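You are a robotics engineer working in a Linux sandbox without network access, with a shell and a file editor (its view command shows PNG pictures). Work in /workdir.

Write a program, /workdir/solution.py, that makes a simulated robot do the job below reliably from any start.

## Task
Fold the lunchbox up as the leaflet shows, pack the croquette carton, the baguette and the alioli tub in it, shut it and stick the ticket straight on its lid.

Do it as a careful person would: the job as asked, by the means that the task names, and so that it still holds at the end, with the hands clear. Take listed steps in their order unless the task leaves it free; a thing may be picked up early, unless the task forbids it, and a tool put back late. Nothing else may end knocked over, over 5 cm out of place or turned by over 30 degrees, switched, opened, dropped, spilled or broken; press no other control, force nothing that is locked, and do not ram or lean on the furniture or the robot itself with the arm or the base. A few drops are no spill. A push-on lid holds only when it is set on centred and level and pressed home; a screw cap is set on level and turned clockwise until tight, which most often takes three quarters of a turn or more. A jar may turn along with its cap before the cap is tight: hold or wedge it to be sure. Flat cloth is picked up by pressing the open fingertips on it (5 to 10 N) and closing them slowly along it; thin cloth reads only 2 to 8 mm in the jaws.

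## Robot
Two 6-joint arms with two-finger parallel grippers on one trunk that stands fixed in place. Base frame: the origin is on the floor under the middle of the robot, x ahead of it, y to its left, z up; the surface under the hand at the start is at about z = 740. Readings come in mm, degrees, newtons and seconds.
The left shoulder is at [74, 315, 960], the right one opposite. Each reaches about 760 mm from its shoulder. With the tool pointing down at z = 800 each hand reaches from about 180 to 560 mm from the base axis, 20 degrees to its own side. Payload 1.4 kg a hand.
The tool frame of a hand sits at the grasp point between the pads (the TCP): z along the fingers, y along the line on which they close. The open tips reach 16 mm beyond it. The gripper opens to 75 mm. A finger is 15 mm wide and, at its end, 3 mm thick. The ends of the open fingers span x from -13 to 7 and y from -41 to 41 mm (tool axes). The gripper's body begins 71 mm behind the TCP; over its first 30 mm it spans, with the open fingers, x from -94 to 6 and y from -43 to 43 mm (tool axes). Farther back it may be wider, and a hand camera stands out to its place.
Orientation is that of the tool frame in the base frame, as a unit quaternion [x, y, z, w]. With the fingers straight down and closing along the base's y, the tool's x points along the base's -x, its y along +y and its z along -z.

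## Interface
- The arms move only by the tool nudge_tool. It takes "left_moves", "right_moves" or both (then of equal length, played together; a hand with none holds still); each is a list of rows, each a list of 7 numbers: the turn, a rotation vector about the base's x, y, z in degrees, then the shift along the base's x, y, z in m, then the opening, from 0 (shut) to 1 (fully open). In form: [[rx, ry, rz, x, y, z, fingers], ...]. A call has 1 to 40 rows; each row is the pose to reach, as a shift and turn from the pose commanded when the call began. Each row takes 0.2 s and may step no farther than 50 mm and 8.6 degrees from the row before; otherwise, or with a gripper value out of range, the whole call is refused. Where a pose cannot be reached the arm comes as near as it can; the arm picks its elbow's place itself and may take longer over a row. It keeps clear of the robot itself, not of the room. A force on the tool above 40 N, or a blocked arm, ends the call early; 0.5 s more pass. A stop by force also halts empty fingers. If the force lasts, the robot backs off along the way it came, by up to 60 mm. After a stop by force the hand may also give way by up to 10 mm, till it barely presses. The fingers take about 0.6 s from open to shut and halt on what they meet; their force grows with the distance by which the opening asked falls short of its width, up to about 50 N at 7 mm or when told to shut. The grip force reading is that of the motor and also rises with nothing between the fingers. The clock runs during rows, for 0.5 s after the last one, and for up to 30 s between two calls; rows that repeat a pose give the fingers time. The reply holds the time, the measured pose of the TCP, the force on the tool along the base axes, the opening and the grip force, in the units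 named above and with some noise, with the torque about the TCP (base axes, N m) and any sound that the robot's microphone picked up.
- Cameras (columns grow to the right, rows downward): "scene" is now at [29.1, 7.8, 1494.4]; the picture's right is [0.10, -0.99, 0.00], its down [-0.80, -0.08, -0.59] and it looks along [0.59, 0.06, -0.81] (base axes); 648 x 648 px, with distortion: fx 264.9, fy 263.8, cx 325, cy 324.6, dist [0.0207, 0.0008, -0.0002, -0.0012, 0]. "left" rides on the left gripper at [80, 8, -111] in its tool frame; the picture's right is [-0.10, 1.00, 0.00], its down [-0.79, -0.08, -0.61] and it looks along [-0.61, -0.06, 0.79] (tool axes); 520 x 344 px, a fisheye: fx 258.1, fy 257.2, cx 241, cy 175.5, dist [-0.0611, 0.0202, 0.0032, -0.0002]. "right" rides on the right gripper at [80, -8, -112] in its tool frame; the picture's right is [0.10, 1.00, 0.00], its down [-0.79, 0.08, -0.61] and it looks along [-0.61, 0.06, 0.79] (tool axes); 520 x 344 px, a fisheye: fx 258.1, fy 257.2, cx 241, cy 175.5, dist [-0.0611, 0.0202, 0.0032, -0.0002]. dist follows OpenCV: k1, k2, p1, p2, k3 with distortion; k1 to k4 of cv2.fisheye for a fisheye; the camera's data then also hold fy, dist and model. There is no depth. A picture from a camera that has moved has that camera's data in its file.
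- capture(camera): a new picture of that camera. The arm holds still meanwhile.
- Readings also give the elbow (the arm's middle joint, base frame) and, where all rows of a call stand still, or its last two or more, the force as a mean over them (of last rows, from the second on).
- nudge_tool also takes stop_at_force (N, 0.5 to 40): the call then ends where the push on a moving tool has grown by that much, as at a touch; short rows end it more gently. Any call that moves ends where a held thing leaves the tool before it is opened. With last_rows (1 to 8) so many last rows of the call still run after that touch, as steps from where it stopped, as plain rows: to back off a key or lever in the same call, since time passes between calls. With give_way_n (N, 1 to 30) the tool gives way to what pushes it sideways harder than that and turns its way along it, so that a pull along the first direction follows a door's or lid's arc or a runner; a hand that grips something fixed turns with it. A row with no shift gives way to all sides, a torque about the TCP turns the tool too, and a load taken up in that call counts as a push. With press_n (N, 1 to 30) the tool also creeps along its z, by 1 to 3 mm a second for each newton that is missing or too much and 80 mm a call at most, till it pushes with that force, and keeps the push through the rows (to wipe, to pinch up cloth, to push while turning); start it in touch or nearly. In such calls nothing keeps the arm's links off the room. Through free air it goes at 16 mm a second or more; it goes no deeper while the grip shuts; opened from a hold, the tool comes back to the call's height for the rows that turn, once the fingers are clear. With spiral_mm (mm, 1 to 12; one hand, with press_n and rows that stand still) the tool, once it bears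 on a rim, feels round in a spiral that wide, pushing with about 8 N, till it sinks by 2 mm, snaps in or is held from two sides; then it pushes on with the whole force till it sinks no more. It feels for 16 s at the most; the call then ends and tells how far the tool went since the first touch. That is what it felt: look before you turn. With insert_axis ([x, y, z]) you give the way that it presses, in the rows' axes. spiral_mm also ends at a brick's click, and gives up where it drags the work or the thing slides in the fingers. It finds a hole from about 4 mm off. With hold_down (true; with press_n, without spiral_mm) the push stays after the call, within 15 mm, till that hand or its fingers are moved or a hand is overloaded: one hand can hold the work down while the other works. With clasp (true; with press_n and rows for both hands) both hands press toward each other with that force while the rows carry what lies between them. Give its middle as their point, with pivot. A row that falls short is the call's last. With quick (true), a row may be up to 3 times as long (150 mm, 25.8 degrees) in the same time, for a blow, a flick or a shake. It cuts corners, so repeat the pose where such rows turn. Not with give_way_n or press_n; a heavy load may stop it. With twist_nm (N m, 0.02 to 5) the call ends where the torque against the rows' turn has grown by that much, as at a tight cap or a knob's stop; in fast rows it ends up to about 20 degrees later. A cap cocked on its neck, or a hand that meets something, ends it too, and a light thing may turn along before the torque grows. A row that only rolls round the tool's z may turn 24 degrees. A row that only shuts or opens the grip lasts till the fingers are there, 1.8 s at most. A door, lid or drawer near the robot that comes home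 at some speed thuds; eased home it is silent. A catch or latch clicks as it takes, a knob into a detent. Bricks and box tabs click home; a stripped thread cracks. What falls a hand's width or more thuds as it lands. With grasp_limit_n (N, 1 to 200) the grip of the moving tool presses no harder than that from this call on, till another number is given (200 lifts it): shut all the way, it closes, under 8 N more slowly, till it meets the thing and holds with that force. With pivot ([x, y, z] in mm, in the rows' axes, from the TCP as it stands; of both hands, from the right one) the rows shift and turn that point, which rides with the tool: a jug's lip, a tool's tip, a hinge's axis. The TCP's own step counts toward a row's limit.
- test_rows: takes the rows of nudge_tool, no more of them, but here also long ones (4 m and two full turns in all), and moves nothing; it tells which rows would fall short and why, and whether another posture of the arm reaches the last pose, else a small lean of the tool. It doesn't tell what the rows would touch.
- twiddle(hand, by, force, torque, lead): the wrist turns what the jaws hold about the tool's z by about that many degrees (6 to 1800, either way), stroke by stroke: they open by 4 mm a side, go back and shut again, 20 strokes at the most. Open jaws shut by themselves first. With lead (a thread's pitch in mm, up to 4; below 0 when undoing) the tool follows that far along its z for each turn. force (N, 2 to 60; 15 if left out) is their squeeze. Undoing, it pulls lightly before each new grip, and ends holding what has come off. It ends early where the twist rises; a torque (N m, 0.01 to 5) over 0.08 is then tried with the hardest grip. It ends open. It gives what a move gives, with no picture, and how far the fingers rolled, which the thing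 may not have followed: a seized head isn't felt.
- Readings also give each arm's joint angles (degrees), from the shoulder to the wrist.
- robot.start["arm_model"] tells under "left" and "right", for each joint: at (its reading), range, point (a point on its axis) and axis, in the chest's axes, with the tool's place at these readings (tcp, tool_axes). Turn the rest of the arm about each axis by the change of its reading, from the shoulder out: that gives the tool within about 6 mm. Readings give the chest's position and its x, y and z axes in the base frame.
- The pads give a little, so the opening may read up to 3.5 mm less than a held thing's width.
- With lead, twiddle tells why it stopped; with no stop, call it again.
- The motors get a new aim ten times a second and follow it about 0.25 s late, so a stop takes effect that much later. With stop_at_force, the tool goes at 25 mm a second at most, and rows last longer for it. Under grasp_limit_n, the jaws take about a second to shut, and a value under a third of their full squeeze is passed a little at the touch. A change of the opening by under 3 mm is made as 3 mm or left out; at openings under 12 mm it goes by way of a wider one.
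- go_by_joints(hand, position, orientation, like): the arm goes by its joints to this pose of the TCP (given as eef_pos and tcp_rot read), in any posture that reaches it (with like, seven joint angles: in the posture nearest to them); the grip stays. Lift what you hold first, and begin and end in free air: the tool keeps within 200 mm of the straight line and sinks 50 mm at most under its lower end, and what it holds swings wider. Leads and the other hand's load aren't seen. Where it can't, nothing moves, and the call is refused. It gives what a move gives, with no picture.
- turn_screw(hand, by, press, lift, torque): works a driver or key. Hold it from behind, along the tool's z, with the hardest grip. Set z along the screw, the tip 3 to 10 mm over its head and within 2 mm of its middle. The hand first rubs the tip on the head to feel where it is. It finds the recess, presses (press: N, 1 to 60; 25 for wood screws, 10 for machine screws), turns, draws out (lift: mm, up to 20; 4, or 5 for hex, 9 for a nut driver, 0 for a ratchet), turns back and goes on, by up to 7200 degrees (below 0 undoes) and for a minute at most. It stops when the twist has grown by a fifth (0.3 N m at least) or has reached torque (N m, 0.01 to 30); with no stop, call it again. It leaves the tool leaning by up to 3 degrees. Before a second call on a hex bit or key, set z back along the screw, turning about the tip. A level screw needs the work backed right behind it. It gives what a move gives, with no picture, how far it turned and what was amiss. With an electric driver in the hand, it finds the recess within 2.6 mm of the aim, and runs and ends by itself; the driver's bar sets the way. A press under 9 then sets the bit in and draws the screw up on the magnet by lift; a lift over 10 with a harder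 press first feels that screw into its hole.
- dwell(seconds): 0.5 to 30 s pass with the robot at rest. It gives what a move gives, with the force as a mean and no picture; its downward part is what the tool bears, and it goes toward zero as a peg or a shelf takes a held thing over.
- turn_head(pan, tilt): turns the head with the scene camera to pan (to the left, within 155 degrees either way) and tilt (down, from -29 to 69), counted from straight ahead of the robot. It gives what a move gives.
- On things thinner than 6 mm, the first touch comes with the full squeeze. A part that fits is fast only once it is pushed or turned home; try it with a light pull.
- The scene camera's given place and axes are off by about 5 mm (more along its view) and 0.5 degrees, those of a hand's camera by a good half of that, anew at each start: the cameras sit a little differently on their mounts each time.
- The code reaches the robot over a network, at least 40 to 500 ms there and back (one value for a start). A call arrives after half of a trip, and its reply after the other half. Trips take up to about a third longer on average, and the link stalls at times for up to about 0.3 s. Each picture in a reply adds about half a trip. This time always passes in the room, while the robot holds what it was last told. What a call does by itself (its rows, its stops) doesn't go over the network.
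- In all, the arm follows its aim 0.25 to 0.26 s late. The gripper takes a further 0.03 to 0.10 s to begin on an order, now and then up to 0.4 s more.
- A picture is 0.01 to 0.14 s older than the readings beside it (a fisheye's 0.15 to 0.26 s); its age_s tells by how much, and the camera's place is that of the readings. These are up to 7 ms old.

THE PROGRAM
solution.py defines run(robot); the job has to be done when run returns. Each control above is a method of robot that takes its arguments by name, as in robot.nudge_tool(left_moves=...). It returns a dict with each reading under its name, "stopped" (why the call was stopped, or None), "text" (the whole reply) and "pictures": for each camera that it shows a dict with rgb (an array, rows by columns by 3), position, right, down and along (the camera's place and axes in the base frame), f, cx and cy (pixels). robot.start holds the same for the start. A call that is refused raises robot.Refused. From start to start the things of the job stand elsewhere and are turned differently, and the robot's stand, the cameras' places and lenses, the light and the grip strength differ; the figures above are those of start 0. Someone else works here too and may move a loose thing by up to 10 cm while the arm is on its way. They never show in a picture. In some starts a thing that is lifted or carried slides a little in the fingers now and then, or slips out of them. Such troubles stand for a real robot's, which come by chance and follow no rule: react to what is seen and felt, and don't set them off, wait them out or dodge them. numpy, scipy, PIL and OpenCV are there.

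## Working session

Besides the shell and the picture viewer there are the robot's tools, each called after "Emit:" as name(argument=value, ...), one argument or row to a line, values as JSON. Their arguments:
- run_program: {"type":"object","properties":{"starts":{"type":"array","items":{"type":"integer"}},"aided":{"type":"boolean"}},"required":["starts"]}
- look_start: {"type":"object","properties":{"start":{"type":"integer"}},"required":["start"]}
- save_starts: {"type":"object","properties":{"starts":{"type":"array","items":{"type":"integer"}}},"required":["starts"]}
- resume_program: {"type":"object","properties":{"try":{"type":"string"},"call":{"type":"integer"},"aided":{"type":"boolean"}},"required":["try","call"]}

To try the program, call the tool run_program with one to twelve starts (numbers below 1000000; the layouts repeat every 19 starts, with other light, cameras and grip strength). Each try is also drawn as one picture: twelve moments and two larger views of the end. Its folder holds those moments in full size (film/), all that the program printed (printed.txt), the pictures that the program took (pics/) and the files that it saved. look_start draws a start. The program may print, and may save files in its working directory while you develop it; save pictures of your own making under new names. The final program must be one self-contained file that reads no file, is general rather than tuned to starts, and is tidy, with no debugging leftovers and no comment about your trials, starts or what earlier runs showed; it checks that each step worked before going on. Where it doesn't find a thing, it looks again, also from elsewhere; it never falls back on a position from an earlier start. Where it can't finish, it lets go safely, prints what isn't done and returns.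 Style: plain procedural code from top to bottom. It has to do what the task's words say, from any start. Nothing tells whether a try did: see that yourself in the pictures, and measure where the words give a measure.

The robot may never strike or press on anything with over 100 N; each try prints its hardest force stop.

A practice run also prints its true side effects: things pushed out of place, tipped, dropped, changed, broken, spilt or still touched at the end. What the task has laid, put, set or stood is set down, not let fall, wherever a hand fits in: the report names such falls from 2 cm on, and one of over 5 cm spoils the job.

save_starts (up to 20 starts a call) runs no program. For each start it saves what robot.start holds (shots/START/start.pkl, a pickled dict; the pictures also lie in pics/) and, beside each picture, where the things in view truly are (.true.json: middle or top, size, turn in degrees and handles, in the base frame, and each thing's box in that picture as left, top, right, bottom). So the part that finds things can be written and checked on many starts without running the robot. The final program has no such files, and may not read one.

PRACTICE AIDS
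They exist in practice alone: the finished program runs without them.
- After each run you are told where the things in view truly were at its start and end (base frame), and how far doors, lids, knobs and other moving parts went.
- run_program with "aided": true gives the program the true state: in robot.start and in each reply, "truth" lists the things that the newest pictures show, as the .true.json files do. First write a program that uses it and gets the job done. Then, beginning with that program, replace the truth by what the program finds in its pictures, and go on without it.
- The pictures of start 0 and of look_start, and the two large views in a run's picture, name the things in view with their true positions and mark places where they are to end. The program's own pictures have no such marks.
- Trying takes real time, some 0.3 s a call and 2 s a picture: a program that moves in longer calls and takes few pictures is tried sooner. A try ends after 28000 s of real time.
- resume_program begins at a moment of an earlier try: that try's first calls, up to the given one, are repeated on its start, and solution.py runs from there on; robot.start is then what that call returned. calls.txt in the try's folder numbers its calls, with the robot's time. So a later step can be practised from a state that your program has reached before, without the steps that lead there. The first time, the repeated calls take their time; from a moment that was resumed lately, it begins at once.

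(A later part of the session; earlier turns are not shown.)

View /workdir/tmp/packs.png

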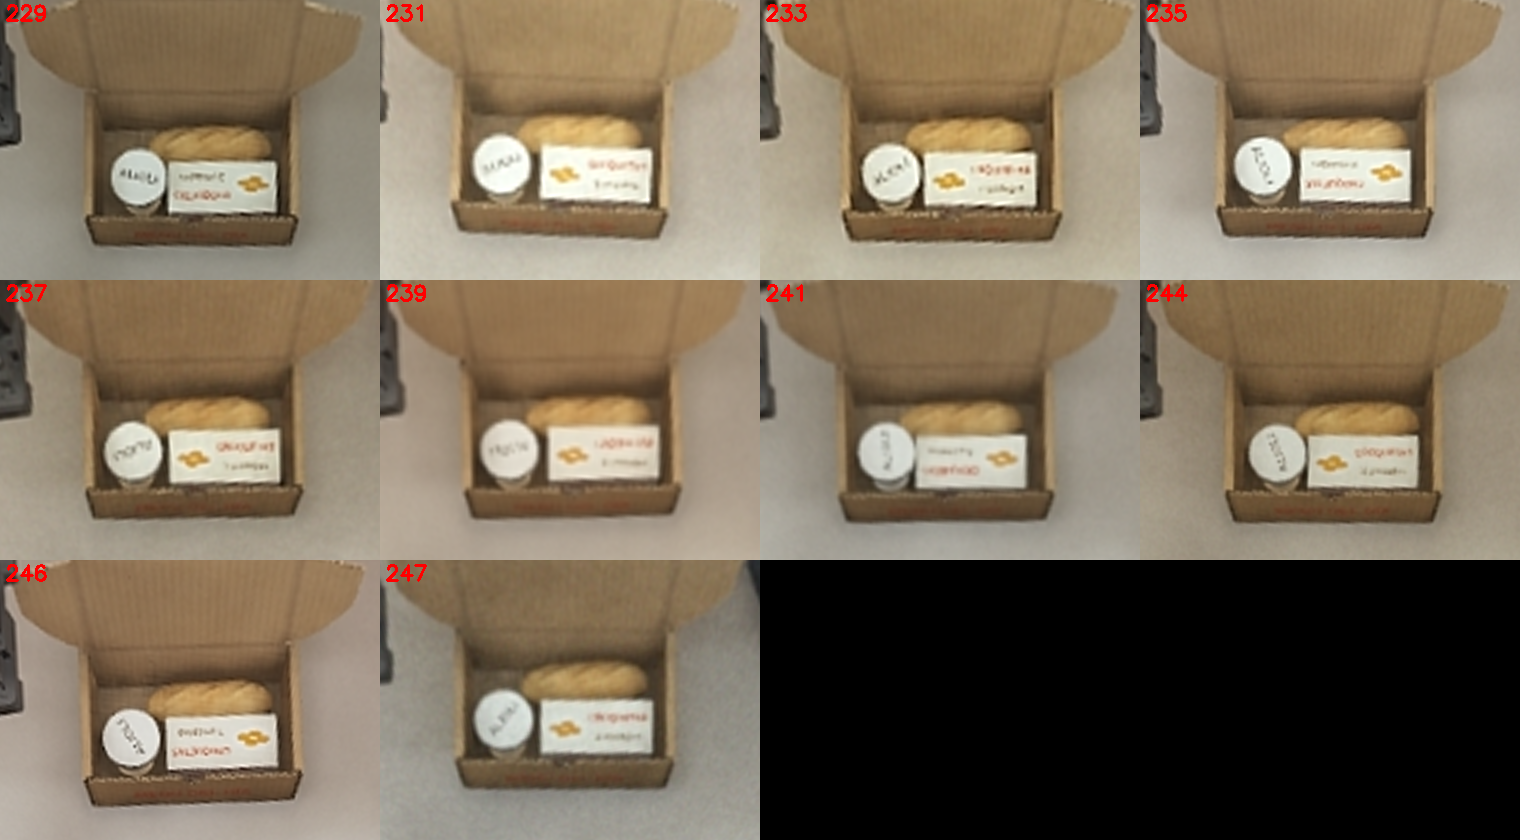

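View /workdir/tmp/ends.png

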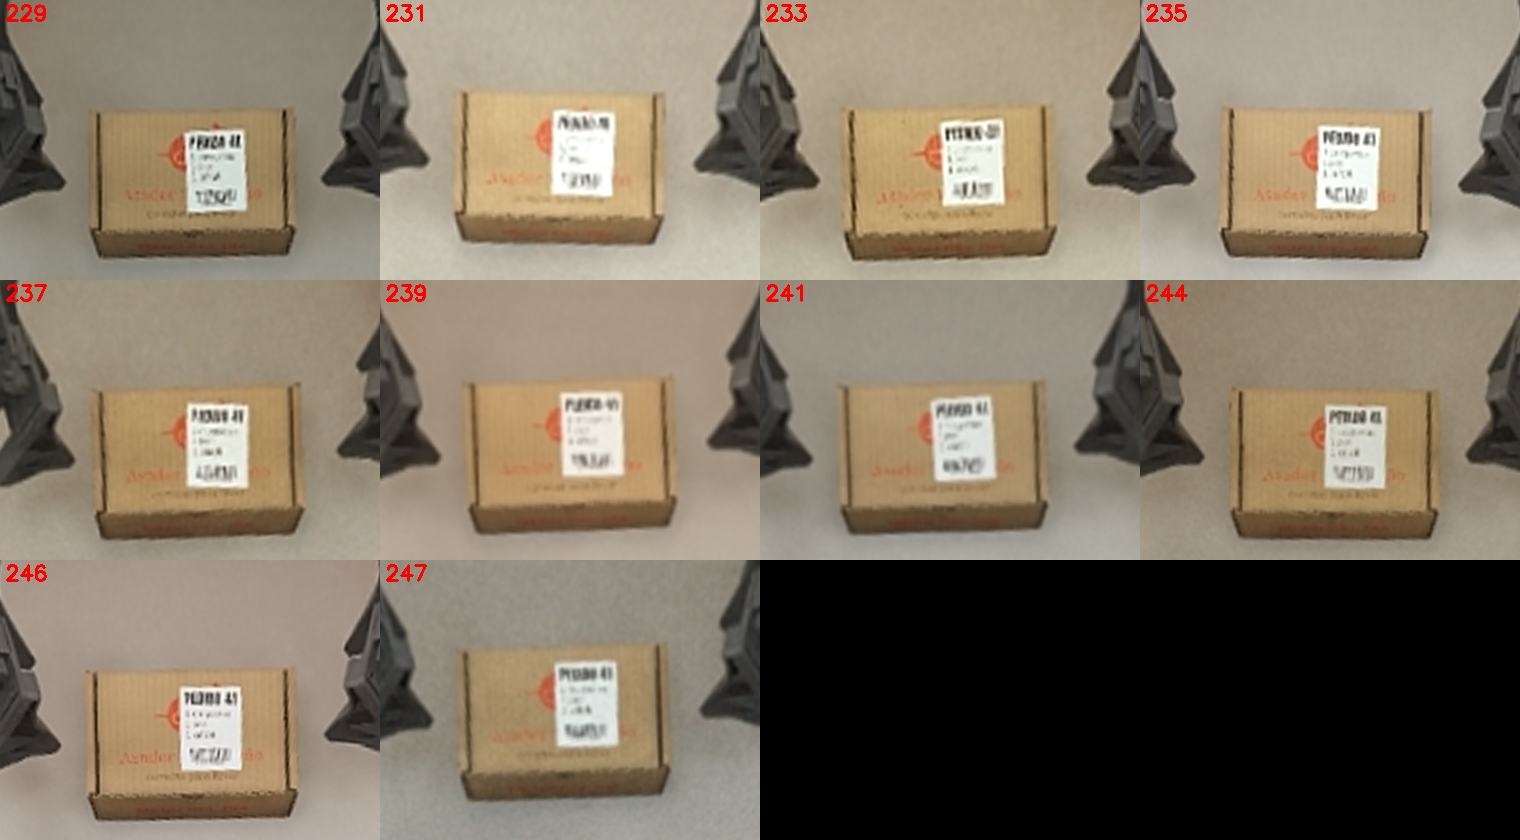

